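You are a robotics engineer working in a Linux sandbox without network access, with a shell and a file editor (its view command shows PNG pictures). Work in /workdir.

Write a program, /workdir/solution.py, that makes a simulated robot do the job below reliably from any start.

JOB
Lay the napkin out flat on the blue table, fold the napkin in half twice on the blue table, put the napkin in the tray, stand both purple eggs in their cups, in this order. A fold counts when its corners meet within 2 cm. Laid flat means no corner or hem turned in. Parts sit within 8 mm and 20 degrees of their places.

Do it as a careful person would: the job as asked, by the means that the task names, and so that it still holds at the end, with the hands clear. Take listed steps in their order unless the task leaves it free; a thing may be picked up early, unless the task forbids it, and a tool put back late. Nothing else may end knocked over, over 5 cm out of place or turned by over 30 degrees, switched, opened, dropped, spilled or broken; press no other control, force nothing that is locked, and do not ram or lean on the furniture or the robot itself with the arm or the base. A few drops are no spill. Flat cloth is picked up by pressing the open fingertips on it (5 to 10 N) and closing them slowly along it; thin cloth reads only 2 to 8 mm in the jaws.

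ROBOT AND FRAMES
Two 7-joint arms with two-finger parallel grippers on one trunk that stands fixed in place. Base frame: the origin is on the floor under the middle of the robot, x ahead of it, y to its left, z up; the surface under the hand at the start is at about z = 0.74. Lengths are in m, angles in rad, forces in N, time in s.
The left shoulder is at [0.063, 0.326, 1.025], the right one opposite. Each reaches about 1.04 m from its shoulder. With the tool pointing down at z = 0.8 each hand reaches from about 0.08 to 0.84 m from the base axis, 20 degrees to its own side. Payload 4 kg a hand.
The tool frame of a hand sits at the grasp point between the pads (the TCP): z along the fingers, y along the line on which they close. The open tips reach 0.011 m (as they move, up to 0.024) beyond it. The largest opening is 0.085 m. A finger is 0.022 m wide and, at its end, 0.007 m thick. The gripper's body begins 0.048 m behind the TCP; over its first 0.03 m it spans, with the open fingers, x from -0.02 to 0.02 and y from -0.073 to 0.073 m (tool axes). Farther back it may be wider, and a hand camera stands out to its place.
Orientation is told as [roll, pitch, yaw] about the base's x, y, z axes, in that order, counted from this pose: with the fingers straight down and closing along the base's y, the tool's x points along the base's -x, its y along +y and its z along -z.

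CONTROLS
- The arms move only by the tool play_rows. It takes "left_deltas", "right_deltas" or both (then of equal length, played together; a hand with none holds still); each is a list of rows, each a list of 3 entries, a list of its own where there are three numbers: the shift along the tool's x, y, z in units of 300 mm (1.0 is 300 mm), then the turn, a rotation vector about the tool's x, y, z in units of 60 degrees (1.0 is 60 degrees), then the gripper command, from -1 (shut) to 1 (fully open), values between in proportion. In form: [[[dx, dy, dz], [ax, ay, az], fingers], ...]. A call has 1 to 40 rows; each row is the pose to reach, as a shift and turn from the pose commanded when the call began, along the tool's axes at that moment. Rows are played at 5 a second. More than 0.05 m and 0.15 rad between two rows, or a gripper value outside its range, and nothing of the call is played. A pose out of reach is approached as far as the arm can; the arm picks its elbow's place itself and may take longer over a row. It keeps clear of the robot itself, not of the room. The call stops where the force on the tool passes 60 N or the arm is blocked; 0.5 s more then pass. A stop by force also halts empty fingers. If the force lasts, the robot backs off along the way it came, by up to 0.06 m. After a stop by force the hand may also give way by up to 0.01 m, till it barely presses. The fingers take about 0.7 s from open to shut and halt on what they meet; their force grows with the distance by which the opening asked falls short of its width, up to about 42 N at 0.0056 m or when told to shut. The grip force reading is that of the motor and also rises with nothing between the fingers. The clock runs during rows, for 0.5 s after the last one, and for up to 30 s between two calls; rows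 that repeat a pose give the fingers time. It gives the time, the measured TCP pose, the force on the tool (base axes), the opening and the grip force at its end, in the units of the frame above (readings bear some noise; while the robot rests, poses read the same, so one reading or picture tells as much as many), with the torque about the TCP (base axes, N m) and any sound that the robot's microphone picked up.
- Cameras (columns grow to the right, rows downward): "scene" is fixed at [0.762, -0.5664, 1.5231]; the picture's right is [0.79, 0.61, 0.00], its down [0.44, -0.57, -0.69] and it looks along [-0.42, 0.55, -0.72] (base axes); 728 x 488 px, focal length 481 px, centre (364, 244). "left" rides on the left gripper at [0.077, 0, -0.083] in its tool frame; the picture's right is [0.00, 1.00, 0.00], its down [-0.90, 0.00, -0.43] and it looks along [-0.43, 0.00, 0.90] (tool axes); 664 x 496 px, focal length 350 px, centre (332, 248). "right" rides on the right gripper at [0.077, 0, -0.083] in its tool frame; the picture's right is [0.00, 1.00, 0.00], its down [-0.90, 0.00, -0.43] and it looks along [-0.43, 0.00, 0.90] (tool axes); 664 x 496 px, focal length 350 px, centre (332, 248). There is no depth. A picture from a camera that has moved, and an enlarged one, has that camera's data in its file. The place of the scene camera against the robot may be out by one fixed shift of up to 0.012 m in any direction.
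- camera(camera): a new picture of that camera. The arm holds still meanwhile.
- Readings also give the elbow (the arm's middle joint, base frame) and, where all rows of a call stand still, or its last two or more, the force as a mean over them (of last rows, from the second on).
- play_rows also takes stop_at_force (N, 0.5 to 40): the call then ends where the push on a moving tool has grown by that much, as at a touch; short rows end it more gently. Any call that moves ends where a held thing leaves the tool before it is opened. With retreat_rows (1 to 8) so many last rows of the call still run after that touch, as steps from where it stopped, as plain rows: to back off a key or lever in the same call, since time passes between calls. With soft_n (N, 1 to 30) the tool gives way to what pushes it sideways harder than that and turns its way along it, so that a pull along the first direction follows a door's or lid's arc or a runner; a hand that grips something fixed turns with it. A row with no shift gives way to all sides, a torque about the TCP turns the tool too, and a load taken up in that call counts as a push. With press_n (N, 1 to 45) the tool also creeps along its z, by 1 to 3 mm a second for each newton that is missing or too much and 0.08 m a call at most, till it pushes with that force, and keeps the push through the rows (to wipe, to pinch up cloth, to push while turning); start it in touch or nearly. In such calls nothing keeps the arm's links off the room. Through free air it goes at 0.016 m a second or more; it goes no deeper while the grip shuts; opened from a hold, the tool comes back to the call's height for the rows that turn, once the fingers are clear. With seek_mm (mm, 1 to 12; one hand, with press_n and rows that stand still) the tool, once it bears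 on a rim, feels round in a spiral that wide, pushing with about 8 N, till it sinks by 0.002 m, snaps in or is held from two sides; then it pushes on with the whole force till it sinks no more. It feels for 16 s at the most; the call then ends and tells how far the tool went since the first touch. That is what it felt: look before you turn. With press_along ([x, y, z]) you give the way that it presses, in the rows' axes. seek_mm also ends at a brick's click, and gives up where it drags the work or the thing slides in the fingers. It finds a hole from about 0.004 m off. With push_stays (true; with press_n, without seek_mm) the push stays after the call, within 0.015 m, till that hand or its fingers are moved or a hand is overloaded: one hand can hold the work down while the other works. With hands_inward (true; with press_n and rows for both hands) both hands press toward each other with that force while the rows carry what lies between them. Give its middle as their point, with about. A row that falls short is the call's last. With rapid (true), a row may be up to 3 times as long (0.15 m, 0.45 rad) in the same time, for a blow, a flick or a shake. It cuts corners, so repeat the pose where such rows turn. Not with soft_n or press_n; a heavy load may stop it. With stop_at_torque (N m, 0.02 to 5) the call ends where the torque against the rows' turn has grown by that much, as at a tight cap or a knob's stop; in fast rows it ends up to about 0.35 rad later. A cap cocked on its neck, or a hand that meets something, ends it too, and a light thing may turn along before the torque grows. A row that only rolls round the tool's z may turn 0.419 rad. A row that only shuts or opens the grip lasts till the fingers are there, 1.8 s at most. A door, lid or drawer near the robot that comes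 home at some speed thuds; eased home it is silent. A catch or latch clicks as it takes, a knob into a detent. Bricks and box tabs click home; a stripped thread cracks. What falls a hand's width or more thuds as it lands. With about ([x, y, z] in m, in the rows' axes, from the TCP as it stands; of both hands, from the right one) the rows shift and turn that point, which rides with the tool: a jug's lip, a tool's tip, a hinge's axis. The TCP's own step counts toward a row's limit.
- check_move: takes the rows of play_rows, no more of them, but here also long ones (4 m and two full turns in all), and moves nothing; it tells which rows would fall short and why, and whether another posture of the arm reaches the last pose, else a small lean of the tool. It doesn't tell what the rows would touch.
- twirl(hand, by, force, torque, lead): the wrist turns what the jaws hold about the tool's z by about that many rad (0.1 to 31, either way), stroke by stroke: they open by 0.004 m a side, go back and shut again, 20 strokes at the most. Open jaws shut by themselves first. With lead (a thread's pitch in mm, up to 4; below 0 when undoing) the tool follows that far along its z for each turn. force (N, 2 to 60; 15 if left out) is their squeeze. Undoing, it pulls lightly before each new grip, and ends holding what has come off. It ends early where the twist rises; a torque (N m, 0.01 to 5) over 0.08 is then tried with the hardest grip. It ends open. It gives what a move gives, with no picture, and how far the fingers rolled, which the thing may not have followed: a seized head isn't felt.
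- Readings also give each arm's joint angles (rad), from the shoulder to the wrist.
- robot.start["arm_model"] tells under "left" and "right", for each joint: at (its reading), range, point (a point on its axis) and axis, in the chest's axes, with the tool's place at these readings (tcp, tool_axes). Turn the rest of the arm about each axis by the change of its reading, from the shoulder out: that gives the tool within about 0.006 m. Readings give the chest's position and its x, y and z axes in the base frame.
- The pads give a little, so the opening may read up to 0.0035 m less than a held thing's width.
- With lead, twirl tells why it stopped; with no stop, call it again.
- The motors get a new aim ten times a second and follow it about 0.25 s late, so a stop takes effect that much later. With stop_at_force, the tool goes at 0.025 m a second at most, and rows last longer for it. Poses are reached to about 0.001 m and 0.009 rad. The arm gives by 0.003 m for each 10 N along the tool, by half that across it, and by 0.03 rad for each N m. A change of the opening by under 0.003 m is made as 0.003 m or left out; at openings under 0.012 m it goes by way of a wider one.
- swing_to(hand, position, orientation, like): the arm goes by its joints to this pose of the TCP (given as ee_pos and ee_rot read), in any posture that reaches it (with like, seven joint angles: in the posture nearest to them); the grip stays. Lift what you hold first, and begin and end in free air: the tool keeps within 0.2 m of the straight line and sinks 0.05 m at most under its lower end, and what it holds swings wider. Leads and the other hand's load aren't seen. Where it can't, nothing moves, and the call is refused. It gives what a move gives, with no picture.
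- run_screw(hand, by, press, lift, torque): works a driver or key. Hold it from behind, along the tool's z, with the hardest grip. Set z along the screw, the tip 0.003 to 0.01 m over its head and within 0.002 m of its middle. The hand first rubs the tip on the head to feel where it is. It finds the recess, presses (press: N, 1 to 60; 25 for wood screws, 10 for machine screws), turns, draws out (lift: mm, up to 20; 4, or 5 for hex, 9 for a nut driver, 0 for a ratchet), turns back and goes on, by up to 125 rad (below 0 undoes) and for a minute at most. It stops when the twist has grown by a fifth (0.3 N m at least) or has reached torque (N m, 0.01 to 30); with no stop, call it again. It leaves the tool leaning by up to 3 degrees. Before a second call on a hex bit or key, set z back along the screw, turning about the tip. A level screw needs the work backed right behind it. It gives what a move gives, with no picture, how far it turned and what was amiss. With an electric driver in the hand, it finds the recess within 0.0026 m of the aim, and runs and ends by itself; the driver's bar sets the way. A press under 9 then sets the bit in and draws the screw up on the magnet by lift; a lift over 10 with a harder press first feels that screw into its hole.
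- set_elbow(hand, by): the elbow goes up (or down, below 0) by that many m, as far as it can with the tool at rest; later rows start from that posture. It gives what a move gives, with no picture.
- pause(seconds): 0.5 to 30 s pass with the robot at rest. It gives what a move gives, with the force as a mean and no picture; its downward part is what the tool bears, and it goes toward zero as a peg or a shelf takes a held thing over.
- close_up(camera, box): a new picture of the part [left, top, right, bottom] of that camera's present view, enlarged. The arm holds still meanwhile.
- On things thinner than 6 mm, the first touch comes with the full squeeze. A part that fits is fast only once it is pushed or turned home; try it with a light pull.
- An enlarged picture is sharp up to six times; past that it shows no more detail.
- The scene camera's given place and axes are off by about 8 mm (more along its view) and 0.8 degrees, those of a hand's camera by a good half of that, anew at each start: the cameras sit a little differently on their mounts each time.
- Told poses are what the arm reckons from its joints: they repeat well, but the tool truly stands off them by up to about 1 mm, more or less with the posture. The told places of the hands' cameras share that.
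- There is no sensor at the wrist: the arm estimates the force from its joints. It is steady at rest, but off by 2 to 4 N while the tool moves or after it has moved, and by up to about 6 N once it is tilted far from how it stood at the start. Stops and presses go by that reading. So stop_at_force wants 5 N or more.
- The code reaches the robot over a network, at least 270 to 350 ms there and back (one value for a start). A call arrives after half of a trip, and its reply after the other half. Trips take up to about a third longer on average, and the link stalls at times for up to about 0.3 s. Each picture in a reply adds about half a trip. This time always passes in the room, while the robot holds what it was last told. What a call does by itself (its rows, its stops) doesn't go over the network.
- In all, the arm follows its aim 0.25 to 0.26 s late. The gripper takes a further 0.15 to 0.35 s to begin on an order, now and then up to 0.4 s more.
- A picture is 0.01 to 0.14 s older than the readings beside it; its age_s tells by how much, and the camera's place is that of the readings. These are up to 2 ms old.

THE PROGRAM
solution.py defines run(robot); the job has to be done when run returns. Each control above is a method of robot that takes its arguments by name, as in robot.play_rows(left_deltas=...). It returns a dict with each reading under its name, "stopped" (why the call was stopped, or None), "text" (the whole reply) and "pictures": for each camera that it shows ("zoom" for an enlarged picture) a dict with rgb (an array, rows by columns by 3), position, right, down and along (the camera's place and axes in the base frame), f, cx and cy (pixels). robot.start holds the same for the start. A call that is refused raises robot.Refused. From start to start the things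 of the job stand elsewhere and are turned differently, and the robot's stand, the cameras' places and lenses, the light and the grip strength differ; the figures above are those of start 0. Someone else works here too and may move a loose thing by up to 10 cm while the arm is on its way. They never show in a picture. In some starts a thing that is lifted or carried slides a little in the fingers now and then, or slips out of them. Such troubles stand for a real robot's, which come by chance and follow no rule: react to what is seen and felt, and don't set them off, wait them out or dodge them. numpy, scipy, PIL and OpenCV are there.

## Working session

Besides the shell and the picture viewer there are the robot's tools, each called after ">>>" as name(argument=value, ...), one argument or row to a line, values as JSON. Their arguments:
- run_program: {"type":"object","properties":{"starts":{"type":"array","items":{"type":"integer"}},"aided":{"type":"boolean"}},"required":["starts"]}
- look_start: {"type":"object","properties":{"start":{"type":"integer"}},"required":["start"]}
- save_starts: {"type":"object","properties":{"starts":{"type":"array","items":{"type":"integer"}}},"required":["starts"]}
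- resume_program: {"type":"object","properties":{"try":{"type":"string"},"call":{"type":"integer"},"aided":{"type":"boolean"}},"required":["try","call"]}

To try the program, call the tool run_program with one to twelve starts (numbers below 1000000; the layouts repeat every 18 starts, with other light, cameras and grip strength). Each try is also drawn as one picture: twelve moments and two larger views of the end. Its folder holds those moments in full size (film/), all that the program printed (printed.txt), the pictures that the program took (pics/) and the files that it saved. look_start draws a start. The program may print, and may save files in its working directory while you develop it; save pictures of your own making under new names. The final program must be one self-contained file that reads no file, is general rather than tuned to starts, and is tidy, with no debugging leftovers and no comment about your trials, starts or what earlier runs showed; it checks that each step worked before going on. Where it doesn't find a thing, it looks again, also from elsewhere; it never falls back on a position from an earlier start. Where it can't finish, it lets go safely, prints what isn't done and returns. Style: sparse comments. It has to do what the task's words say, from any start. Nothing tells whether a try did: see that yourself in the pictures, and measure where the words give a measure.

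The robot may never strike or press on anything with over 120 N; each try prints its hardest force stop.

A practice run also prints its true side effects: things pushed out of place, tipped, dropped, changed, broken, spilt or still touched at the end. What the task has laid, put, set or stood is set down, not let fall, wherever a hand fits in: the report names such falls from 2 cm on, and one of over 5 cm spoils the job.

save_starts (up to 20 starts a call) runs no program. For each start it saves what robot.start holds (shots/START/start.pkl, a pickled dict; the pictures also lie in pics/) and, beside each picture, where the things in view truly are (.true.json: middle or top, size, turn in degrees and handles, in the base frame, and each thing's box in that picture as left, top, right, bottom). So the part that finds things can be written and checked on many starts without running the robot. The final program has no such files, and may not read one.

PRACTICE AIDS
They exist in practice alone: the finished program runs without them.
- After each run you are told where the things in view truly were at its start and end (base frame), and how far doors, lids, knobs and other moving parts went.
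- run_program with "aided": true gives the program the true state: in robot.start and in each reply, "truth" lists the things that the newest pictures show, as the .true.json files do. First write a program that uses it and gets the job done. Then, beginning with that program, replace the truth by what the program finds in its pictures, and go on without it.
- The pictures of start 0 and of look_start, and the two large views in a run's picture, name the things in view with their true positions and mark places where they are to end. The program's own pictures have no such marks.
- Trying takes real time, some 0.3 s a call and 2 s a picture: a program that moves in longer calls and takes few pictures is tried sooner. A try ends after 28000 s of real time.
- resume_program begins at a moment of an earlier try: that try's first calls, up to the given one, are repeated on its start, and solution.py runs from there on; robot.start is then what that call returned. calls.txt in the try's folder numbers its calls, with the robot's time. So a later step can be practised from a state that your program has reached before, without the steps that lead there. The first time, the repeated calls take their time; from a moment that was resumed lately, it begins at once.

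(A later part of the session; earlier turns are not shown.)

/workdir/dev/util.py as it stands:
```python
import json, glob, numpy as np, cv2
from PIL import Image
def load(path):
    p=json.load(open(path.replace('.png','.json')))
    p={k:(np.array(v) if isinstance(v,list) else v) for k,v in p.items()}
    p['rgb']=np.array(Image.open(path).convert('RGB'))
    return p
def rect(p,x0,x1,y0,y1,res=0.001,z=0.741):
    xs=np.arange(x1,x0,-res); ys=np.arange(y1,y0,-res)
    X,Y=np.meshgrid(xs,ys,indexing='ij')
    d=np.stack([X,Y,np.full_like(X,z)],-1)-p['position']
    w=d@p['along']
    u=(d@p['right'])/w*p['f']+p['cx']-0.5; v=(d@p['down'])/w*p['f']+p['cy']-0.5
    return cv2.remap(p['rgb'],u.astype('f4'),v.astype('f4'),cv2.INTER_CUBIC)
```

>>> run_program(
  starts=[0,1,2,3,4,5,6,7,10,12,14,16],
  aided=true,
)

```text
start 0: the program ran to its end; ended at 241 s after 61 calls; force stops 0; side effects: none; picture: runs/010_start0/film.png
truly, at the start (base frame, m): napkin middle [0.569, 0.157, 0.756], its own corners [[0.532, 0.149, 0.741], [0.465, 0.186, 0.754], [0.565, 0.277, 0.741], [0.7, 0.075, 0.741]], 31% lying open; blue table top [0.597, 0.298, 0.74], turned 90.0 degrees; breakfast tray top [0.452, -0.18, 0.745], turned -90.0 degrees; purple egg middle [0.382, -0.395, 0.775], turned 90.0 degrees; purple egg middle [0.45, -0.395, 0.775], turned 90.0 degrees; tray middle [0.452, -0.18, 0.75], turned -90.0 degrees; double egg cup middle [0.575, -0.18, 0.76], turned 90.0 degrees; drying stand middle [0.416, -0.395, 0.747], turned 180.0 degrees; green iced cake middle [0.417, 0.5, 0.752], turned -175.0 degrees
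truly, at the end (base frame, m): napkin middle [0.443, -0.177, 0.75], its own corners [[0.519, -0.074, 0.746], [0.539, -0.106, 0.752], [0.475, -0.085, 0.746], [0.521, -0.106, 0.749]], 26% lying open; blue table top [0.597, 0.298, 0.74], turned 90.0 degrees; breakfast tray top [0.452, -0.18, 0.745], turned -90.0 degrees; purple egg middle [0.382, -0.395, 0.775], turned 90.0 degrees; purple egg middle [0.45, -0.395, 0.775], turned 90.0 degrees; drying stand middle [0.416, -0.395, 0.747], turned 180.0 degrees; tray middle [0.452, -0.18, 0.75], turned -90.0 degrees; double egg cup middle [0.575, -0.18, 0.76], turned 90.0 degrees
truly, parts that move: pink cake box right back ear turns from 90 (shut) to 0 (open) degrees: 0 at the start, 0 to 0 on the way, 0 at the end; pink cake box right lid wing turns from 90 (shut) to 0 (open) degrees: 0 at the start, 0 to 0 on the way, 0 at the end; pink cake box right side turns from 90 (shut) to 0 (open) degrees: 0 at the start, 0 to 0 on the way, 0 at the end; pink cake box right front ear turns from 90 (shut) to 0 (open) degrees: -0 at the start, -0 to -0 on the way, -0 at the end; pink cake box lid turns from 90 (shut) to 0 (open) degrees: -0 at the start, -0 to -0 on the way, -0 at the end; pink cake box lid flap turns from 90 (shut) to 0 (open) degrees: 0 at the start, 0 to 0 on the way, 0 at the end; pink cake box back wall turns from 90 (shut) to 0 (open) degrees: -0 at the start, -0 to -0 on the way, -0 at the end; pink cake box front wall turns from 90 (shut) to 0 (open) degrees: -0 at the start, -0 to -0 on the way, -0 at the end

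start 1: the program ran to its end; ended at 133 s after 32 calls; force stops 0; side effects: none; picture: runs/010_start1/film.png
truly, at the start (base frame, m): napkin middle [0.592, 0.152, 0.757], its own corners [[0.576, 0.114, 0.741], [0.488, 0.175, 0.751], [0.522, 0.257, 0.741], [0.732, 0.102, 0.741]], 31% lying open; blue table top [0.597, 0.248, 0.74], turned 90.0 degrees; breakfast tray top [0.452, -0.23, 0.745], turned -90.0 degrees; purple egg middle [0.346, -0.41, 0.761], turned 173.0 degrees; purple egg middle [0.666, -0.392, 0.761], turned 59.0 degrees; tray middle [0.452, -0.23, 0.75], turned -90.0 degrees; double egg cup middle [0.575, -0.23, 0.76], turned 90.0 degrees; drying stand middle [0.487, -0.415, 0.747], turned -180.0 degrees
truly, at the end (base frame, m): napkin middle [0.433, 0.108, 0.745], its own corners [[0.318, -0.005, 0.741], [0.324, 0.299, 0.742], [0.612, 0.253, 0.741], [0.548, -0.083, 0.741]], 70% lying open; blue table top [0.597, 0.248, 0.74], turned 90.0 degrees; breakfast tray top [0.452, -0.23, 0.745], turned -90.0 degrees; purple egg middle [0.346, -0.41, 0.761], turned 173.0 degrees; purple egg middle [0.666, -0.392, 0.761], turned 59.0 degrees; tray middle [0.452, -0.23, 0.75], turned -90.0 degrees; double egg cup middle [0.575, -0.23, 0.76], turned 90.0 degrees; drying stand middle [0.487, -0.415, 0.747], turned -180.0 degrees
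truly, parts that move: pink cake box right side turns from 90 (shut) to 0 (open) degrees: 0 at the start, 0 to 0 on the way, 0 at the end; pink cake box right back ear turns from 90 (shut) to 0 (open) degrees: 0 at the start, 0 to 0 on the way, 0 at the end; pink cake box right lid wing turns from 90 (shut) to 0 (open) degrees: 0 at the start, 0 to 0 on the way, 0 at the end; pink cake box right front ear turns from 90 (shut) to 0 (open) degrees: -0 at the start, -0 to -0 on the way, -0 at the end; pink cake box back wall turns from 90 (shut) to 0 (open) degrees: -0 at the start, -0 to -0 on the way, -0 at the end; pink cake box lid turns from 90 (shut) to 0 (open) degrees: -0 at the start, -0 to -0 on the way, -0 at the end; pink cake box lid flap turns from 90 (shut) to 0 (open) degrees: 0 at the start, 0 to 0 on the way, 0 at the end; pink cake box front wall turns from 90 (shut) to 0 (open) degrees: -0 at the start, -0 to -0 on the way, -0 at the end

start 2: the program ran to its end; ended at 206 s after 52 calls; force stops 0; side effects: napkin is still touched; picture: runs/010_start2/film.png
truly, at the start (base frame, m): napkin middle [0.42, 0.152, 0.759], its own corners [[0.364, 0.134, 0.741], [0.317, 0.146, 0.758], [0.375, 0.243, 0.741], [0.597, 0.137, 0.741]], 29% lying open; blue table top [0.547, 0.248, 0.74], turned 90.0 degrees; breakfast tray top [0.402, -0.23, 0.745], turned -90.0 degrees; purple egg middle [0.417, -0.407, 0.775], turned 88.0 degrees; purple egg middle [0.484, -0.41, 0.775], turned 88.0 degrees; double egg cup middle [0.525, -0.23, 0.76], turned 90.0 degrees; tray middle [0.402, -0.23, 0.75], turned -90.0 degrees; drying stand middle [0.451, -0.408, 0.747], turned 178.0 degrees; green iced cake middle [0.367, 0.45, 0.752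], turned -175.0 degrees
truly, at the end (base frame, m): napkin middle [0.409, 0.031, 0.752], its own corners [[0.478, 0.056, 0.741], [0.459, 0.078, 0.741], [0.45, 0.128, 0.741], [0.484, 0.106, 0.744]], 23% lying open; blue table top [0.547, 0.248, 0.74], turned 90.0 degrees; breakfast tray top [0.402, -0.23, 0.745], turned -90.0 degrees; purple egg middle [0.417, -0.407, 0.775], turned 88.0 degrees; purple egg middle [0.484, -0.41, 0.775], turned 88.0 degrees; tray middle [0.402, -0.23, 0.75], turned -90.0 degrees; double egg cup middle [0.525, -0.23, 0.76], turned 90.0 degrees; green iced cake middle [0.367, 0.45, 0.752], turned -175.0 degrees; drying stand middle [0.451, -0.408, 0.747], turned 178.0 degrees
truly, parts that move: pink cake box right back ear turns from 90 (shut) to 0 (open) degrees: 0 at the start, 0 to 0 on the way, 0 at the end; pink cake box right side turns from 90 (shut) to 0 (open) degrees: 0 at the start, 0 to 0 on the way, 0 at the end; pink cake box right front ear turns from 90 (shut) to 0 (open) degrees: -0 at the start, -0 to -0 on the way, -0 at the end; pink cake box right lid wing turns from 90 (shut) to 0 (open) degrees: 0 at the start, 0 to 0 on the way, 0 at the end; pink cake box front wall turns from 90 (shut) to 0 (open) degrees: -0 at the start, -0 to -0 on the way, -0 at the end; pink cake box wall top turns from 90 (shut) to 0 (open) degrees: -0 at the start, -0 to -0 on the way, -0 at the end; pink cake box back wall turns from 90 (shut) to 0 (open) degrees: -0 at the start, -0 to -0 on the way, -0 at the end; pink cake box lid turns from 90 (shut) to 0 (open) degrees: -0 at the start, -0 to -0 on the way, -0 at the end

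start 3: the program ran to its end; ended at 138 s after 32 calls; force stops 0; side effects: none; picture: runs/010_start3/film.png
truly, at the start (base frame, m): napkin middle [0.646, 0.212, 0.756], its own corners [[0.609, 0.199, 0.741], [0.552, 0.261, 0.751], [0.631, 0.321, 0.741], [0.769, 0.108, 0.742]], 32% lying open; blue table top [0.697, 0.348, 0.74], turned 90.0 degrees; breakfast tray top [0.552, -0.13, 0.745], turned -90.0 degrees; purple egg middle [0.442, -0.31, 0.761], turned -150.0 degrees; purple egg middle [0.77, -0.296, 0.761], turned 133.0 degrees; tray middle [0.552, -0.13, 0.75], turned -90.0 degrees; green iced cake middle [0.517, 0.55, 0.752], turned -175.0 degrees; drying stand middle [0.587, -0.315, 0.747], turned -180.0 degrees; double egg cup middle [0.675, -0.13, 0.76], turned 90.0 degrees; pink cake box right side middle [0.55, 0.642, 0.741], turned to 0.0 degrees (shut 90.0, open 0.0); pink cake box right front ear middle [0.46, 0.642, 0.741], turned to -0.0 degrees (shut 90.0, open 0.0); pink cake box right back ear middle [0.638, 0.642, 0.741], turned to 0.0 degrees (shut 90.0, open 0.0); pink cake box right lid wing middle [0.724, 0.652, 0.741], turned to 0.0 degrees (shut 90.0, open 0.0)
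truly, at the end (base frame, m): napkin middle [0.481, 0.224, 0.743], its own corners [[0.557, 0.142, 0.741], [0.326, 0.392, 0.742], [0.657, 0.348, 0.741], [0.569, 0.01, 0.741]], 67% lying open; blue table top [0.697, 0.348, 0.74], turned 90.0 degrees; breakfast tray top [0.552, -0.13, 0.745], turned -90.0 degrees; purple egg middle [0.442, -0.31, 0.761], turned -150.0 degrees; purple egg middle [0.77, -0.296, 0.761], turned 133.0 degrees; tray middle [0.552, -0.13, 0.75], turned -90.0 degrees; drying stand middle [0.587, -0.315, 0.747], turned -180.0 degrees; double egg cup middle [0.675, -0.13, 0.76], turned 90.0 degrees
truly, parts that move: pink cake box right side turns from 90 (shut) to 0 (open) degrees: 0 at the start, 0 to 0 on the way, 0 at the end; pink cake box right front ear turns from 90 (shut) to 0 (open) degrees: -0 at the start, -0 to -0 on the way, -0 at the end; pink cake box right back ear turns from 90 (shut) to 0 (open) degrees: 0 at the start, 0 to 0 on the way, 0 at the end; pink cake box right lid wing turns from 90 (shut) to 0 (open) degrees: 0 at the start, 0 to 0 on the way, 0 at the end; pink cake box lid turns from 90 (shut) to 0 (open) degrees: -0 at the start, -0 to -0 on the way, -0 at the end; pink cake box back wall turns from 90 (shut) to 0 (open) degrees: -0 at the start, -0 to -0 on the way, -0 at the end; pink cake box lid flap turns from 90 (shut) to 0 (open) degrees: 0 at the start, 0 to 0 on the way, 0 at the end; pink cake box front wall turns from 90 (shut) to 0 (open) degrees: -0 at the start, -0 to -0 on the way, -0 at the end

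start 4: the program ran to its end; ended at 17 s after 2 calls; force stops 0; side effects: none; picture: runs/010_start4/film.png
truly, at the start (base frame, m): napkin middle [0.582, 0.204, 0.757], its own corners [[0.572, 0.151, 0.74], [0.495, 0.159, 0.745], [0.527, 0.286, 0.742], [0.756, 0.202, 0.743]], 34% lying open; blue table top [0.647, 0.248, 0.74], turned 90.0 degrees; breakfast tray top [0.502, -0.23, 0.745], turned -90.0 degrees; purple egg middle [0.715, -0.438, 0.761], turned 69.0 degrees; purple egg middle [0.542, -0.405, 0.775], turned 88.0 degrees; green iced cake middle [0.467, 0.45, 0.752], turned -175.0 degrees; drying stand middle [0.508, -0.404, 0.747], turned 178.0 degrees; pink cake box right side middle [0.5, 0.542, 0.741], turned to 0.0 degrees (shut 90.0, open 0.0)
truly, at the end (base frame, m): napkin middle [0.582, 0.204, 0.757], its own corners [[0.572, 0.151, 0.74], [0.495, 0.159, 0.745], [0.527, 0.286, 0.742], [0.756, 0.202, 0.743]], 34% lying open; blue table top [0.647, 0.248, 0.74], turned 90.0 degrees; breakfast tray top [0.502, -0.23, 0.745], turned -90.0 degrees; purple egg middle [0.715, -0.438, 0.761], turned 69.0 degrees; purple egg middle [0.542, -0.405, 0.775], turned 88.0 degrees; tray middle [0.502, -0.23, 0.75], turned -90.0 degrees; drying stand middle [0.508, -0.404, 0.747], turned 178.0 degrees; double egg cup middle [0.625, -0.23, 0.76], turned 90.0 degrees; green iced cake middle [0.467, 0.45, 0.752], turned -175.0 degrees; pink cake box right front ear middle [0.41, 0.542, 0.741], turned to -0.0 degrees (shut 90.0, open 0.0); pink cake box right side middle [0.5, 0.542, 0.741], turned to 0.0 degrees (shut 90.0, open 0.0)
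truly, parts that move: pink cake box right side turns from 90 (shut) to 0 (open) degrees: 0 at the start, 0 to 0 on the way, 0 at the end; pink cake box right front ear turns from 90 (shut) to 0 (open) degrees: -0 at the start, -0 to -0 on the way, -0 at the end

start 5: the program ran to its end; ended at 220 s after 59 calls; force stops 0; side effects: none; picture: runs/010_start5/film.png
truly, at the start (base frame, m): napkin middle [0.564, 0.33, 0.757], its own corners [[0.537, 0.293, 0.741], [0.465, 0.333, 0.766], [0.503, 0.449, 0.741], [0.707, 0.273, 0.741]], 32% lying open; blue table top [0.597, 0.348, 0.74], turned 90.0 degrees; breakfast tray top [0.452, -0.13, 0.745], turned -90.0 degrees; purple egg middle [0.4, -0.347, 0.761], turned -173.0 degrees; purple egg middle [0.607, -0.322, 0.775], turned 83.0 degrees; tray middle [0.452, -0.13, 0.75], turned -90.0 degrees; double egg cup middle [0.575, -0.13, 0.76], turned 90.0 degrees; drying stand middle [0.573, -0.318, 0.747], turned 173.0 degrees; green iced cake middle [0.417, 0.55, 0.752], turned -175.0 degrees
truly, at the end (base frame, m): napkin middle [0.432, -0.128, 0.751], its own corners [[0.521, -0.043, 0.746], [0.513, -0.042, 0.746], [0.479, -0.035, 0.747], [0.491, -0.06, 0.748]], 25% lying open; blue table top [0.597, 0.348, 0.74], turned 90.0 degrees; breakfast tray top [0.452, -0.13, 0.745], turned -90.0 degrees; purple egg middle [0.4, -0.347, 0.761], turned -173.0 degrees; purple egg middle [0.607, -0.322, 0.775], turned 83.0 degrees; drying stand middle [0.573, -0.318, 0.747], turned 173.0 degrees; tray middle [0.452, -0.13, 0.75], turned -90.0 degrees; double egg cup middle [0.575, -0.13, 0.76], turned 90.0 degrees
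truly, parts that move: pink cake box right back ear turns from 90 (shut) to 0 (open) degrees: 0 at the start, 0 to 0 on the way, 0 at the end; pink cake box right side turns from 90 (shut) to 0 (open) degrees: 0 at the start, 0 to 0 on the way, 0 at the end; pink cake box right lid wing turns from 90 (shut) to 0 (open) degrees: 0 at the start, 0 to 0 on the way, 0 at the end; pink cake box right front ear turns from 90 (shut) to 0 (open) degrees: -0 at the start, -0 to -0 on the way, -0 at the end; pink cake box back wall turns from 90 (shut) to 0 (open) degrees: -0 at the start, -0 to -0 on the way, -0 at the end; pink cake box lid turns from 90 (shut) to 0 (open) degrees: -0 at the start, -0 to -0 on the way, -0 at the end; pink cake box front wall turns from 90 (shut) to 0 (open) degrees: -0 at the start, -0 to -0 on the way, -0 at the end; pink cake box wall top turns from 90 (shut) to 0 (open) degrees: -0 at the start, -0 to -0 on the way, -0 at the end

start 6: the program ran to its end; ended at 217 s after 53 calls; force stops 0; side effects: none; picture: runs/010_start6/film.png
truly, at the start (base frame, m): napkin middle [0.6, 0.177, 0.758], its own corners [[0.583, 0.143, 0.74], [0.505, 0.174, 0.763], [0.535, 0.305, 0.741], [0.743, 0.147, 0.741]], 31% lying open; blue table top [0.647, 0.248, 0.74], turned 90.0 degrees; breakfast tray top [0.502, -0.23, 0.745], turned -90.0 degrees; purple egg middle [0.56, -0.408, 0.775], turned 86.0 degrees; purple egg middle [0.426, -0.396, 0.761], turned 177.0 degrees; tray middle [0.502, -0.23, 0.75], turned -90.0 degrees; double egg cup middle [0.625, -0.23, 0.76], turned 90.0 degrees; drying stand middle [0.594, -0.41, 0.747], turned 176.0 degrees; green iced cake middle [0.467, 0.45, 0.752], turned -175.0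 degrees
truly, at the end (base frame, m): napkin middle [0.513, -0.242, 0.752], its own corners [[0.588, -0.215, 0.745], [0.539, -0.232, 0.745], [0.59, -0.151, 0.746], [0.58, -0.158, 0.747]], 27% lying open; blue table top [0.647, 0.248, 0.74], turned 90.0 degrees; breakfast tray top [0.502, -0.23, 0.745], turned -90.0 degrees; purple egg middle [0.56, -0.408, 0.775], turned 86.0 degrees; purple egg middle [0.426, -0.396, 0.761], turned 177.0 degrees; drying stand middle [0.594, -0.41, 0.747], turned 176.0 degrees; tray middle [0.502, -0.23, 0.75], turned -90.0 degrees; double egg cup middle [0.625, -0.23, 0.76], turned 90.0 degrees
truly, parts that move: pink cake box right front ear turns from 90 (shut) to 0 (open) degrees: -0 at the start, -0 to -0 on the way, -0 at the end; pink cake box right side turns from 90 (shut) to 0 (open) degrees: 0 at the start, 0 to 0 on the way, 0 at the end; pink cake box right back ear turns from 90 (shut) to 0 (open) degrees: 0 at the start, 0 to 0 on the way, 0 at the end; pink cake box right lid wing turns from 90 (shut) to 0 (open) degrees: 0 at the start, 0 to 0 on the way, 0 at the end; pink cake box back wall turns from 90 (shut) to 0 (open) degrees: -0 at the start, -0 to -0 on the way, -0 at the end; pink cake box lid turns from 90 (shut) to 0 (open) degrees: -0 at the start, -0 to -0 on the way, -0 at the end; pink cake box front wall turns from 90 (shut) to 0 (open) degrees: -0 at the start, -0 to -0 on the way, -0 at the end; pink cake box wall top turns from 90 (shut) to 0 (open) degrees: -0 at the start, -0 to -0 on the way, -0 at the end

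start 7: the program ran to its end; ended at 234 s after 59 calls; force stops 0; side effects: none; picture: runs/010_start7/film.png
truly, at the start (base frame, m): napkin middle [0.612, 0.094, 0.756], its own corners [[0.587, 0.067, 0.741], [0.505, 0.114, 0.745], [0.572, 0.199, 0.743], [0.76, 0.044, 0.741]], 32% lying open; blue table top [0.647, 0.248, 0.74], turned 90.0 degrees; breakfast tray top [0.502, -0.23, 0.745], turned -90.0 degrees; purple egg middle [0.47, -0.421, 0.761], turned -141.0 degrees; purple egg middle [0.656, -0.428, 0.775], turned 85.0 degrees; tray middle [0.502, -0.23, 0.75], turned -90.0 degrees; double egg cup middle [0.625, -0.23, 0.76], turned 90.0 degrees; drying stand middle [0.622, -0.425, 0.747], turned 175.0 degrees
truly, at the end (base frame, m): napkin middle [0.502, -0.254, 0.757], its own corners [[0.567, -0.203, 0.746], [0.543, -0.271, 0.745], [0.568, -0.179, 0.746], [0.586, -0.204, 0.746]], 24% lying open; blue table top [0.647, 0.248, 0.74], turned 90.0 degrees; breakfast tray top [0.502, -0.23, 0.745], turned -90.0 degrees; purple egg middle [0.47, -0.421, 0.761], turned -141.0 degrees; purple egg middle [0.656, -0.428, 0.775], turned 85.0 degrees; drying stand middle [0.622, -0.425, 0.747], turned 175.0 degrees; tray middle [0.502, -0.23, 0.75], turned -90.0 degrees
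truly, parts that move: pink cake box right front ear turns from 90 (shut) to 0 (open) degrees: -0 at the start, -0 to -0 on the way, -0 at the end; pink cake box right side turns from 90 (shut) to 0 (open) degrees: 0 at the start, 0 to 0 on the way, 0 at the end; pink cake box right back ear turns from 90 (shut) to 0 (open) degrees: 0 at the start, 0 to 0 on the way, 0 at the end; pink cake box right lid wing turns from 90 (shut) to 0 (open) degrees: 0 at the start, 0 to 0 on the way, 0 at the end; pink cake box lid turns from 90 (shut) to 0 (open) degrees: -0 at the start, -0 to -0 on the way, -0 at the end; pink cake box back wall turns from 90 (shut) to 0 (open) degrees: -0 at the start, -0 to -0 on the way, -0 at the end; pink cake box lid flap turns from 90 (shut) to 0 (open) degrees: 0 at the start, 0 to 0 on the way, 0 at the end; pink cake box front wall turns from 90 (shut) to 0 (open) degrees: -0 at the start, -0 to -0 on the way, -0 at the end

start 10: the program ran to its end; ended at 174 s after 45 calls; force stops 1, the hardest at 60 N; side effects: none; picture: runs/010_start10/film.png
truly, at the start (base frame, m): napkin middle [0.544, 0.262, 0.756], its own corners [[0.505, 0.252, 0.741], [0.444, 0.294, 0.748], [0.549, 0.364, 0.741], [0.69, 0.181, 0.743]], 33% lying open; blue table top [0.547, 0.348, 0.74], turned 90.0 degrees; breakfast tray top [0.402, -0.13, 0.745], turned -90.0 degrees; purple egg middle [0.353, -0.31, 0.775], turned 70.0 degrees; purple egg middle [0.65, -0.268, 0.761], turned 25.0 degrees; double egg cup middle [0.525, -0.13, 0.76], turned 90.0 degrees; tray middle [0.402, -0.13, 0.75], turned -90.0 degrees; drying stand middle [0.385, -0.322, 0.747], turned 160.0 degrees; green iced cake middle [0.367, 0.55, 0.752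], turned -175.0 degrees
truly, at the end (base frame, m): napkin middle [0.377, -0.125, 0.75], its own corners [[0.465, -0.067, 0.748], [0.457, -0.028, 0.75], [0.44, -0.012, 0.746], [0.451, -0.06, 0.754]], 28% lying open; blue table top [0.547, 0.348, 0.74], turned 90.0 degrees; breakfast tray top [0.402, -0.13, 0.745], turned -90.0 degrees; purple egg middle [0.353, -0.31, 0.775], turned 70.0 degrees; purple egg middle [0.65, -0.268, 0.761], turned 25.0 degrees; drying stand middle [0.385, -0.322, 0.747], turned 160.0 degrees; tray middle [0.402, -0.13, 0.75], turned -90.0 degrees; double egg cup middle [0.525, -0.13, 0.76], turned 90.0 degrees
truly, parts that move: pink cake box right back ear turns from 90 (shut) to 0 (open) degrees: 0 at the start, 0 to 0 on the way, 0 at the end; pink cake box right lid wing turns from 90 (shut) to 0 (open) degrees: 0 at the start, 0 to 0 on the way, 0 at the end; pink cake box right side turns from 90 (shut) to 0 (open) degrees: 0 at the start, 0 to 0 on the way, 0 at the end; pink cake box lid turns from 90 (shut) to 0 (open) degrees: -0 at the start, -0 to -0 on the way, -0 at the end; pink cake box back wall turns from 90 (shut) to 0 (open) degrees: -0 at the start, -0 to -0 on the way, -0 at the end; pink cake box lid flap turns from 90 (shut) to 0 (open) degrees: 0 at the start, 0 to 0 on the way, 0 at the end; pink cake box right front ear turns from 90 (shut) to 0 (open) degrees: -0 at the start, -0 to -0 on the way, -0 at the end; pink cake box front wall turns from 90 (shut) to 0 (open) degrees: -0 at the start, -0 to -0 on the way, -0 at the end

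start 12: the program ran to its end; ended at 151 s after 34 calls; force stops 0; side effects: none; picture: runs/010_start12/film.png
truly, at the start (base frame, m): napkin middle [0.517, 0.199, 0.758], its own corners [[0.492, 0.151, 0.741], [0.405, 0.19, 0.751], [0.485, 0.29, 0.74], [0.679, 0.183, 0.741]], 30% lying open; blue table top [0.547, 0.298, 0.74], turned 90.0 degrees; breakfast tray top [0.402, -0.18, 0.745], turned -90.0 degrees; purple egg middle [0.627, -0.377, 0.761], turned 65.0 degrees; purple egg middle [0.32, -0.406, 0.761], turned -14.0 degrees; tray middle [0.402, -0.18, 0.75], turned -90.0 degrees; double egg cup middle [0.525, -0.18, 0.76], turned 90.0 degrees; drying stand middle [0.437, -0.365, 0.747], turned -180.0 degrees; green iced cake middle [0.367, 0.5, 0.752], turned -175.0 degrees
truly, at the end (base frame, m): napkin middle [0.472, 0.189, 0.747], its own corners [[0.379, 0.006, 0.742], [0.363, 0.29, 0.76], [0.589, 0.365, 0.741], [0.622, 0.043, 0.741]], 60% lying open; blue table top [0.547, 0.298, 0.74], turned 90.0 degrees; breakfast tray top [0.402, -0.18, 0.745], turned -90.0 degrees; purple egg middle [0.627, -0.377, 0.761], turned 65.0 degrees; purple egg middle [0.32, -0.406, 0.761], turned -14.0 degrees; tray middle [0.402, -0.18, 0.75], turned -90.0 degrees; double egg cup middle [0.525, -0.18, 0.76], turned 90.0 degrees; drying stand middle [0.437, -0.365, 0.747], turned -180.0 degrees
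truly, parts that move: pink cake box right back ear turns from 90 (shut) to 0 (open) degrees: 0 at the start, 0 to 0 on the way, 0 at the end; pink cake box right side turns from 90 (shut) to 0 (open) degrees: 0 at the start, 0 to 0 on the way, 0 at the end; pink cake box right lid wing turns from 90 (shut) to 0 (open) degrees: 0 at the start, 0 to 0 on the way, 0 at the end; pink cake box right front ear turns from 90 (shut) to 0 (open) degrees: -0 at the start, -0 to -0 on the way, -0 at the end; pink cake box back wall turns from 90 (shut) to 0 (open) degrees: -0 at the start, -0 to -0 on the way, -0 at the end; pink cake box lid turns from 90 (shut) to 0 (open) degrees: -0 at the start, -0 to -0 on the way, -0 at the end; pink cake box lid flap turns from 90 (shut) to 0 (open) degrees: 0 at the start, 0 to 0 on the way, 0 at the end; pink cake box front wall turns from 90 (shut) to 0 (open) degrees: -0 at the start, -0 to -0 on the way, -0 at the end

start 14: the program ran to its end; ended at 204 s after 53 calls; force stops 0; side effects: none; picture: runs/010_start14/film.png
truly, at the start (base frame, m): napkin middle [0.544, 0.125, 0.756], its own corners [[0.512, 0.098, 0.747], [0.439, 0.131, 0.744], [0.541, 0.23, 0.741], [0.693, 0.072, 0.741]], 29% lying open; blue table top [0.547, 0.248, 0.74], turned 90.0 degrees; breakfast tray top [0.402, -0.23, 0.745], turned -90.0 degrees; purple egg middle [0.536, -0.415, 0.775], turned 86.0 degrees; purple egg middle [0.398, -0.406, 0.761], turned -51.0 degrees; double egg cup middle [0.525, -0.23, 0.76], turned 90.0 degrees; tray middle [0.402, -0.23, 0.75], turned -90.0 degrees; drying stand middle [0.57, -0.418, 0.747], turned 176.0 degrees; green iced cake middle [0.367, 0.45, 0.752], turned -175.0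 degrees
truly, at the end (base frame, m): napkin middle [0.383, -0.227, 0.751], its own corners [[0.471, -0.147, 0.746], [0.46, -0.137, 0.746], [0.425, -0.122, 0.746], [0.469, -0.145, 0.749]], 25% lying open; blue table top [0.547, 0.248, 0.74], turned 90.0 degrees; breakfast tray top [0.402, -0.23, 0.745], turned -90.0 degrees; purple egg middle [0.536, -0.415, 0.775], turned 86.0 degrees; purple egg middle [0.398, -0.406, 0.761], turned -51.0 degrees; drying stand middle [0.57, -0.418, 0.747], turned 176.0 degrees; tray middle [0.402, -0.23, 0.75], turned -90.0 degrees; double egg cup middle [0.525, -0.23, 0.76], turned 90.0 degrees
truly, parts that move: pink cake box right back ear turns from 90 (shut) to 0 (open) degrees: 0 at the start, 0 to 0 on the way, 0 at the end; pink cake box right side turns from 90 (shut) to 0 (open) degrees: 0 at the start, 0 to 0 on the way, 0 at the end; pink cake box right lid wing turns from 90 (shut) to 0 (open) degrees: 0 at the start, 0 to 0 on the way, 0 at the end; pink cake box right front ear turns from 90 (shut) to 0 (open) degrees: -0 at the start, -0 to -0 on the way, -0 at the end; pink cake box lid turns from 90 (shut) to 0 (open) degrees: -0 at the start, -0 to -0 on the way, -0 at the end; pink cake box lid flap turns from 90 (shut) to 0 (open) degrees: 0 at the start, 0 to 0 on the way, 0 at the end; pink cake box front wall turns from 90 (shut) to 0 (open) degrees: -0 at the start, -0 to -0 on the way, -0 at the end; pink cake box wall top turns from 90 (shut) to 0 (open) degrees: -0 at the start, -0 to -0 on the way, -0 at the end

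start 16: the program ran to its end; ended at 203 s after 55 calls; force stops 0; side effects: none; picture: runs/010_start16/film.png
truly, at the start (base frame, m): napkin middle [0.508, 0.108, 0.756], its own corners [[0.49, 0.077, 0.74], [0.428, 0.056, 0.745], [0.402, 0.193, 0.741], [0.671, 0.116, 0.742]], 36% lying open; blue table top [0.547, 0.198, 0.74], turned 90.0 degrees; breakfast tray top [0.402, -0.28, 0.745], turned -90.0 degrees; purple egg middle [0.355, -0.54, 0.761], turned -165.0 degrees; purple egg middle [0.527, -0.501, 0.775], turned 89.0 degrees; double egg cup middle [0.525, -0.28, 0.76], turned 90.0 degrees; tray middle [0.402, -0.28, 0.75], turned -90.0 degrees; drying stand middle [0.493, -0.5, 0.747], turned 179.0 degrees; green iced cake middle [0.367, 0.4, 0.752], turned -175.0 degrees
truly, at the end (base frame, m): napkin middle [0.378, -0.281, 0.751], its own corners [[0.493, -0.234, 0.746], [0.463, -0.198, 0.746], [0.44, -0.189, 0.746], [0.454, -0.215, 0.747]], 26% lying open; blue table top [0.547, 0.198, 0.74], turned 90.0 degrees; breakfast tray top [0.402, -0.28, 0.745], turned -90.0 degrees; purple egg middle [0.355, -0.54, 0.761], turned -165.0 degrees; purple egg middle [0.527, -0.501, 0.775], turned 89.0 degrees; drying stand middle [0.493, -0.5, 0.747], turned 179.0 degrees; tray middle [0.402, -0.28, 0.75], turned -90.0 degrees; double egg cup middle [0.525, -0.28, 0.76], turned 90.0 degrees
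truly, parts that move: pink cake box right back ear turns from 90 (shut) to 0 (open) degrees: 0 at the start, 0 to 0 on the way, 0 at the end; pink cake box right side turns from 90 (shut) to 0 (open) degrees: 0 at the start, 0 to 0 on the way, 0 at the end; pink cake box right front ear turns from 90 (shut) to 0 (open) degrees: -0 at the start, -0 to -0 on the way, -0 at the end; pink cake box right lid wing turns from 90 (shut) to 0 (open) degrees: 0 at the start, 0 to 0 on the way, 0 at the end; pink cake box back wall turns from 90 (shut) to 0 (open) degrees: -0 at the start, -0 to -0 on the way, -0 at the end; pink cake box front wall turns from 90 (shut) to 0 (open) degrees: -0 at the start, -0 to -0 on the way, -0 at the end; pink cake box wall top turns from 90 (shut) to 0 (open) degrees: -0 at the start, -0 to -0 on the way, -0 at the end; pink cake box lid turns from 90 (shut) to 0 (open) degrees: -0 at the start, -0 to -0 on the way, -0 at the end
```

```bash
cd /workdir; for s in 0 1 2 3 4 5 6 7 10 12 14 16; do echo == $s; grep -v "^swing\|  held\|  pinch" runs/010_start$s/log.txt | cut -c1-150; done
```

```text
== 0
flat0 sgn=1 diag=True a=0.028 back=0.0 more=0.0 54.7 0.96 top 0.755 [352, 317, 353, 355, 484, 490] [0.517, 0.181, 0.741]
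   ! 79.7 left hand out of reach, approached as far as the arm can: row 17 (row 17: joint 4 at its end (1 is at the shoulder); short by 0.007 m and 0.
flat1 sgn=-1 diag=False a=0.035 back=0.0 more=0.04 85.0 0.9 top 0.766 [326, 321, 352, 350, 490, 462] [0.464, 0.196, 0.742]
flat2 sgn=1 diag=True a=0.045 back=0.025 more=0.0 114.1 0.95 top 0.768 [349, 301, 338, 329, 466, 465] [0.502, 0.175, 0.742]
flat3 sgn=-1 diag=False a=0.035 back=0.025 more=0.04 149.0 0.9 top 0.756 [349, 350, 342, 289, 458, 481] [0.458, 0.184, 0.742]
  hang [0.0016, 0.0019]
fold1 175.4 0.52 top 0.756 [356, 23, 347, 39, 334, 369] [0.474, 0.164, 0.742]
  hang [0.0029, 0.0029]
fold2 208.1 0.27 top 0.764 [50, 62, 42, 38, 29, 22] [0.464, 0.103, 0.744]
  hang [0.0032, 0.0035]
tray at 0 shift=0 goal [0.452, -0.18, 0.745] 240.7 0.26 top 0.77 [38, 68, 51, 32, 45, 18] [0.443, -0.177, 0.75]
== 1
flat0 sgn=1 diag=True a=0.028 back=0.0 more=0.0 34.2 0.33 top 0.791 [104, 114, 265, 155, 166, 252] [0.592, 0.152, 0.755]
   ! 50.7 stopped in row 4 (left hand): the held thing left the tool; the commanded pose is now the measured one
flat1 sgn=1 diag=True a=0.060 back=0.0 more=0.04 65.3 0.38 top 0.783 [101, 154, 324, 190, 164, 288] [0.584, 0.105, 0.751]
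flat2 sgn=1 diag=True a=0.060 back=0.025 more=0.0 98.2 0.74 top 0.775 [318, 281, 321, 215, 391, 415] [0.519, 0.111, 0.745]
flat3 sgn=-1 diag=False a=0.050 back=0.025 more=0.04 132.7 0.7 top 0.775 [304, 292, 342, 243, 391, 443] [0.433, 0.108, 0.745]
== 2
flat0 sgn=1 diag=True a=0.028 back=0.025 more=0.0 46.6 0.83 top 0.774 [344, 285, 309, 299, 443, 433] [0.474, 0.166, 0.743]
flat1 sgn=-1 diag=True a=0.045 back=0.025 more=0.04 68.6 0.86 top 0.773 [341, 282, 308, 304, 448, 424] [0.467, 0.166, 0.743]
flat2 sgn=1 diag=True a=0.045 back=0.0 more=0.0 101.8 0.9 top 0.767 [343, 316, 327, 339, 463, 474] [0.48, 0.15, 0.742]
   ! 124.7 stopped in row 17 (right hand): the held thing left the tool; the commanded pose is now the measured one
flat3 sgn=-1 diag=True a=0.045 back=0.0 more=0.04 133.8 0.87 top 0.768 [329, 315, 332, 278, 438, 449] [0.487, 0.156, 0.743]
  hang [0.002, 0.008]
fold1 163.5 0.53 top 0.755 [350, 28, 346, 56, 326, 370] [0.428, 0.107, 0.742]
  hang [0.002, 0.0024]
fold2 192.7 0.24 top 0.773 [31, 47, 50, 48, 74, 46] [0.422, 0.024, 0.752]
== 3
flat0 sgn=1 diag=True a=0.028 back=0.025 more=0.0 46.6 0.77 top 0.776 [344, 232, 341, 280, 398, 453] [0.64, 0.263, 0.745]
flat1 sgn=-1 diag=False a=0.050 back=0.025 more=0.04 82.4 0.81 top 0.768 [343, 323, 348, 215, 413, 456] [0.552, 0.206, 0.743]
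flat2 sgn=1 diag=True a=0.060 back=0.0 more=0.0 103.4 0.79 top 0.768 [341, 323, 339, 212, 399, 457] [0.558, 0.206, 0.744]
flat3 sgn=-1 diag=False a=0.050 back=0.0 more=0.04 137.0 0.67 top 0.763 [340, 334, 349, 133, 229, 453] [0.481, 0.224, 0.743]
== 4
CRASH Traceback (most recent call last):
  File "solution.py", line 426, in run
    main(robot)
    ~~~~^^^^^^^
  File "solution.py", line 354, in main
    ~~~~~^^^
  File "solution.py", line 315, in pinch
    G = {h: g.moved(v3(-0.008 * unit(g.lean) * min(1, np.linalg.norm(g.lean) / 0.15), 0.011 * math.sin(np.linalg.norm(g.lean)))) for h, g in G.items()
            ^^^^^^^
AttributeError: 'NoneType' object has no attribute 'moved'

== 5
flat0 sgn=1 diag=True a=0.028 back=0.0 more=0.04 47.4 0.94 top 0.763 [347, 304, 348, 339, 463, 483] [0.542, 0.241, 0.741]
   ! 69.1 stopped in row 8 (right hand): the held thing left the tool; the commanded pose is now the measured one
flat1 sgn=-1 diag=True a=0.060 back=0.0 more=0.0 77.7 0.44 top 0.797 [225, 205, 315, 180, 310, 345] [0.61, 0.325, 0.752]
flat2 sgn=1 diag=True a=0.060 back=0.025 more=0.04 112.0 0.92 top 0.755 [346, 348, 311, 312, 482, 448] [0.493, 0.241, 0.742]
flat3 sgn=-1 diag=True a=0.060 back=0.025 more=0.0 129.2 0.92 top 0.761 [336, 328, 317, 301, 469, 436] [0.484, 0.249, 0.742]
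  hang [0.0025, 0.0021]
fold1 160.9 0.49 top 0.764 [351, 37, 344, 32, 373, 321] [0.473, 0.199, 0.743]
  hang [0.0025, 0.0029]
fold2 193.0 0.26 top 0.776 [7, 17, 15, 39, 23, 32] [0.462, 0.163, 0.745]
  hang [0.0036, 0.0036]
tray at 2 shift=1 goal [0.452, -0.13, 0.745] 219.2 0.25 top 0.775 [8, 35, 28, 35, 43, 28] [0.432, -0.128, 0.751]
== 6
flat0 sgn=1 diag=True a=0.028 back=0.025 more=0.04 48.9 0.97 top 0.756 [345, 344, 347, 336, 500, 470] [0.585, 0.138, 0.741]
flat1 sgn=-1 diag=False a=0.035 back=0.025 more=0.0 83.5 0.89 top 0.765 [338, 327, 346, 302, 473, 456] [0.541, 0.142, 0.743]
flat2 sgn=1 diag=True a=0.045 back=0.0 more=0.04 114.7 0.98 top 0.747 [344, 353, 353, 344, 499, 487] [0.556, 0.137, 0.741]
  hang [0.0024, 0.0024]
fold1 147.6 0.51 top 0.753 [353, 12, 355, 13, 365, 343] [0.532, 0.111, 0.741]
  hang [0.002, 0.0028]
fold2 181.2 0.26 top 0.777 [50, 64, 1, 51, 50, 65] [0.531, 0.038, 0.748]
  hang [0.0015, 0.0032]
tray at 0 shift=0 goal [0.502, -0.23, 0.745] 216.3 0.27 top 0.777 [52, 96, 12, 58, 64, 85] [0.513, -0.242, 0.752]
== 7
flat0 sgn=1 diag=True a=0.028 back=0.025 more=0.04 48.6 0.85 top 0.758 [347, 252, 343, 346, 441, 467] [0.581, 0.15, 0.742]
flat1 sgn=-1 diag=False a=0.050 back=0.025 more=0.0 83.0 0.88 top 0.763 [328, 344, 341, 307, 472, 461] [0.507, 0.138, 0.742]
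flat2 sgn=1 diag=True a=0.060 back=0.0 more=0.04 103.0 0.86 top 0.76 [336, 308, 332, 307, 455, 454] [0.517, 0.129, 0.743]
flat3 sgn=-1 diag=False a=0.050 back=0.0 more=0.0 136.6 0.89 top 0.762 [328, 334, 336, 256, 429, 455] [0.469, 0.167, 0.742]
  hang [0.0021, 0.0021]
fold1 167.4 0.52 top 0.755 [336, 12, 342, 50, 335, 342] [0.526, 0.109, 0.742]
  hang [0.0023, 0.0016]
fold2 200.5 0.25 top 0.772 [73, 79, 62, 52, 24, 24] [0.506, 0.062, 0.747]
  hang [0.0016, 0.0037]
tray at 1 shift=0 goal [0.502, -0.23, 0.745] 233.0 0.24 top 0.78 [72, 95, 31, 19, 24, 80] [0.502, -0.254, 0.757]
== 10
flat0 sgn=1 diag=True a=0.028 back=0.0 more=0.0 49.0 0.91 top 0.761 [348, 300, 354, 342, 467, 483] [0.477, 0.261, 0.742]
   ! 74.5 stopped in row 16 (left hand): the force on the tool passed its limit at 60 N (the readings are from after the stop); the commanded pose is 
flat1 sgn=-1 diag=True a=0.045 back=0.0 more=0.04 79.1 0.98 top 0.752 [352, 343, 350, 343, 495, 487] [0.444, 0.241, 0.741]
  hang [0.0019, 0.0024]
fold1 113.0 0.5 top 0.755 [356, 7, 354, 7, 360, 350] [0.429, 0.214, 0.742]
  hang [0.0035, 0.0024]
fold2 144.1 0.27 top 0.758 [20, 15, 23, 15, 32, 18] [0.42, 0.157, 0.743]
  hang [0.0105, 0.0032]
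tray at 2 shift=0 goal [0.402, -0.13, 0.745] 173.3 0.28 top 0.768 [40, 24, 50, 17, 60, 33] [0.377, -0.125, 0.75]
== 12
flat0 sgn=1 diag=True a=0.028 back=0.0 more=0.0 52.4 0.93 top 0.759 [342, 341, 324, 345, 476, 479] [0.485, 0.232, 0.742]
   ! 74.3 stopped in row 5 (left hand): the held thing left the tool; the commanded pose is now the measured one
   ! 80.9 left hand out of reach, approached as far as the arm can: row 11 (row 11: joint 4 at its end (1 is at the shoulder); short by 0.005 m and 0.
flat1 sgn=-1 diag=False a=0.050 back=0.0 more=0.04 86.5 0.82 top 0.763 [334, 260, 328, 295, 446, 417] [0.453, 0.192, 0.743]
flat2 sgn=1 diag=True a=0.060 back=0.025 more=0.0 116.1 0.83 top 0.77 [229, 332, 334, 343, 469, 399] [0.455, 0.2, 0.743]
   ! 140.6 stopped in row 16 (left hand): the held thing left the tool; the commanded pose is now the measured one
flat3 sgn=-1 diag=False a=0.050 back=0.025 more=0.04 150.6 0.6 top 0.792 [285, 239, 324, 246, 416, 358] [0.472, 0.189, 0.747]
== 14
flat0 sgn=1 diag=True a=0.028 back=0.025 more=0.0 46.0 0.87 top 0.764 [348, 314, 322, 321, 457, 465] [0.469, 0.159, 0.742]
   ! 73.6 left hand out of reach, approached as far as the arm can: row 13 (row 13: joint 4 at its end (1 is at the shoulder); short by 0.001 m and 0.
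flat1 sgn=-1 diag=False a=0.035 back=0.025 more=0.04 79.6 0.88 top 0.769 [337, 316, 351, 342, 489, 462] [0.409, 0.139, 0.743]
flat2 sgn=1 diag=True a=0.045 back=0.0 more=0.0 112.7 0.99 top 0.749 [352, 347, 354, 350, 495, 497] [0.455, 0.139, 0.741]
  hang [0.002, 0.002]
fold1 145.2 0.5 top 0.757 [357, 12, 353, 4, 357, 353] [0.426, 0.111, 0.742]
  hang [0.0027, 0.0027]
fold2 176.5 0.26 top 0.772 [3, 35, 22, 17, 37, 15] [0.413, 0.053, 0.744]
  hang [0.0095, 0.0037]
tray at 1 shift=1 goal [0.402, -0.23, 0.745] 203.7 0.25 top 0.775 [15, 38, 50, 4, 52, 12] [0.383, -0.227, 0.751]
== 16
flat0 sgn=1 diag=True a=0.028 back=0.025 more=0.0 51.4 0.93 top 0.767 [349, 321, 329, 307, 482, 441] [0.46, 0.09, 0.742]
flat1 sgn=-1 diag=True a=0.060 back=0.025 more=0.04 68.9 0.92 top 0.767 [344, 319, 330, 302, 475, 440] [0.456, 0.092, 0.742]
flat2 sgn=1 diag=True a=0.060 back=0.0 more=0.0 91.4 0.91 top 0.761 [344, 303, 336, 314, 471, 447] [0.463, 0.095, 0.742]
flat3 sgn=-1 diag=True a=0.060 back=0.0 more=0.04 111.0 0.91 top 0.762 [328, 314, 339, 304, 476, 432] [0.458, 0.103, 0.742]
  hang [0.0023, 0.0023]
fold1 143.6 0.51 top 0.754 [346, 36, 341, 31, 371, 316] [0.423, 0.061, 0.742]
  hang [0.0026, 0.0033]
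fold2 175.2 0.27 top 0.771 [50, 16, 28, 43, 66, 17] [0.408, 0.009, 0.744]
  hang [0.0033, 0.004]
tray at 2 shift=1 goal [0.402, -0.28, 0.745] 202.5 0.26 top 0.785 [47, 25, 30, 43, 70, 19] [0.378, -0.281, 0.751]
```

```bash
cd /workdir/dev; cat > tops.py <<'E'
# tops.py out cols res files : top-down views centred on the napkin
import sys
from util import *
from PIL import ImageDraw
out,cols,res=sys.argv[1],int(sys.argv[2]),float(sys.argv[3]); tiles=[]
span=0.44
fs=sys.argv[4:]
if fs[0].replace('.','').isdigit(): span=float(fs[0]); fs=fs[1:]
n=int(span/res)
for f in fs:
    try:
        p=load(f); c=p['position']
        big=rect(p,c[0]-0.35,c[0]+0.5,c[1]-0.45,c[1]+0.45,0.002).astype('f4')
        wm=(big[...,0]-big[...,2])/(big[...,0]+big[...,2]+8)
        sd=np.sqrt(np.maximum(cv2.blur(wm*wm,(11,11))-cv2.blur(wm,(11,11))**2,0))
        w=cv2.morphologyEx(((sd>0.1)&(cv2.blur(wm,(11,11))>0.1)&(cv2.blur(big.max(-1),(11,11))>90)).astype('u1'),cv2.MORPH_OPEN,np.ones((15,15),'u1'))
        k,lab,st,cen=cv2.connectedComponentsWithStats(w)
        i=1+np.argmax(st[1:,4])
        x=c[0]+0.5-(st[i,1]+st[i,3]/2)*0.002; y=c[1]+0.45-(st[i,0]+st[i,2]/2)*0.002
        im=Image.fromarray(rect(p,x-span/2-0.01,x+span/2,y-span/2-0.01,y+span/2,res)[:n,:n])
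    except Exception as e:
        im=Image.new('RGB',(n,n))
    ImageDraw.Draw(im).text((2,2),f.replace('../runs/','').replace('pics/','').replace('.png',''),fill=(255,0,0))
    tiles.append(np.array(im))
while len(tiles)%cols: tiles.append(tiles[0]*0)
Image.fromarray(np.vstack([np.hstack(tiles[i:i+cols]) for i in range(0,len(tiles),cols)])).save(out)
E
python tops.py ../w/m.png 6 0.0017 $(for s in 0 2 5 6 7 16 10 14; do ls ../runs/010_start$s/pics/*_left.png | tail -n +2 | head -$(case $s in 6|14) echo 3;; 10) echo 2;; *) echo 4;; esac); done)
```

```text
(no output)
```

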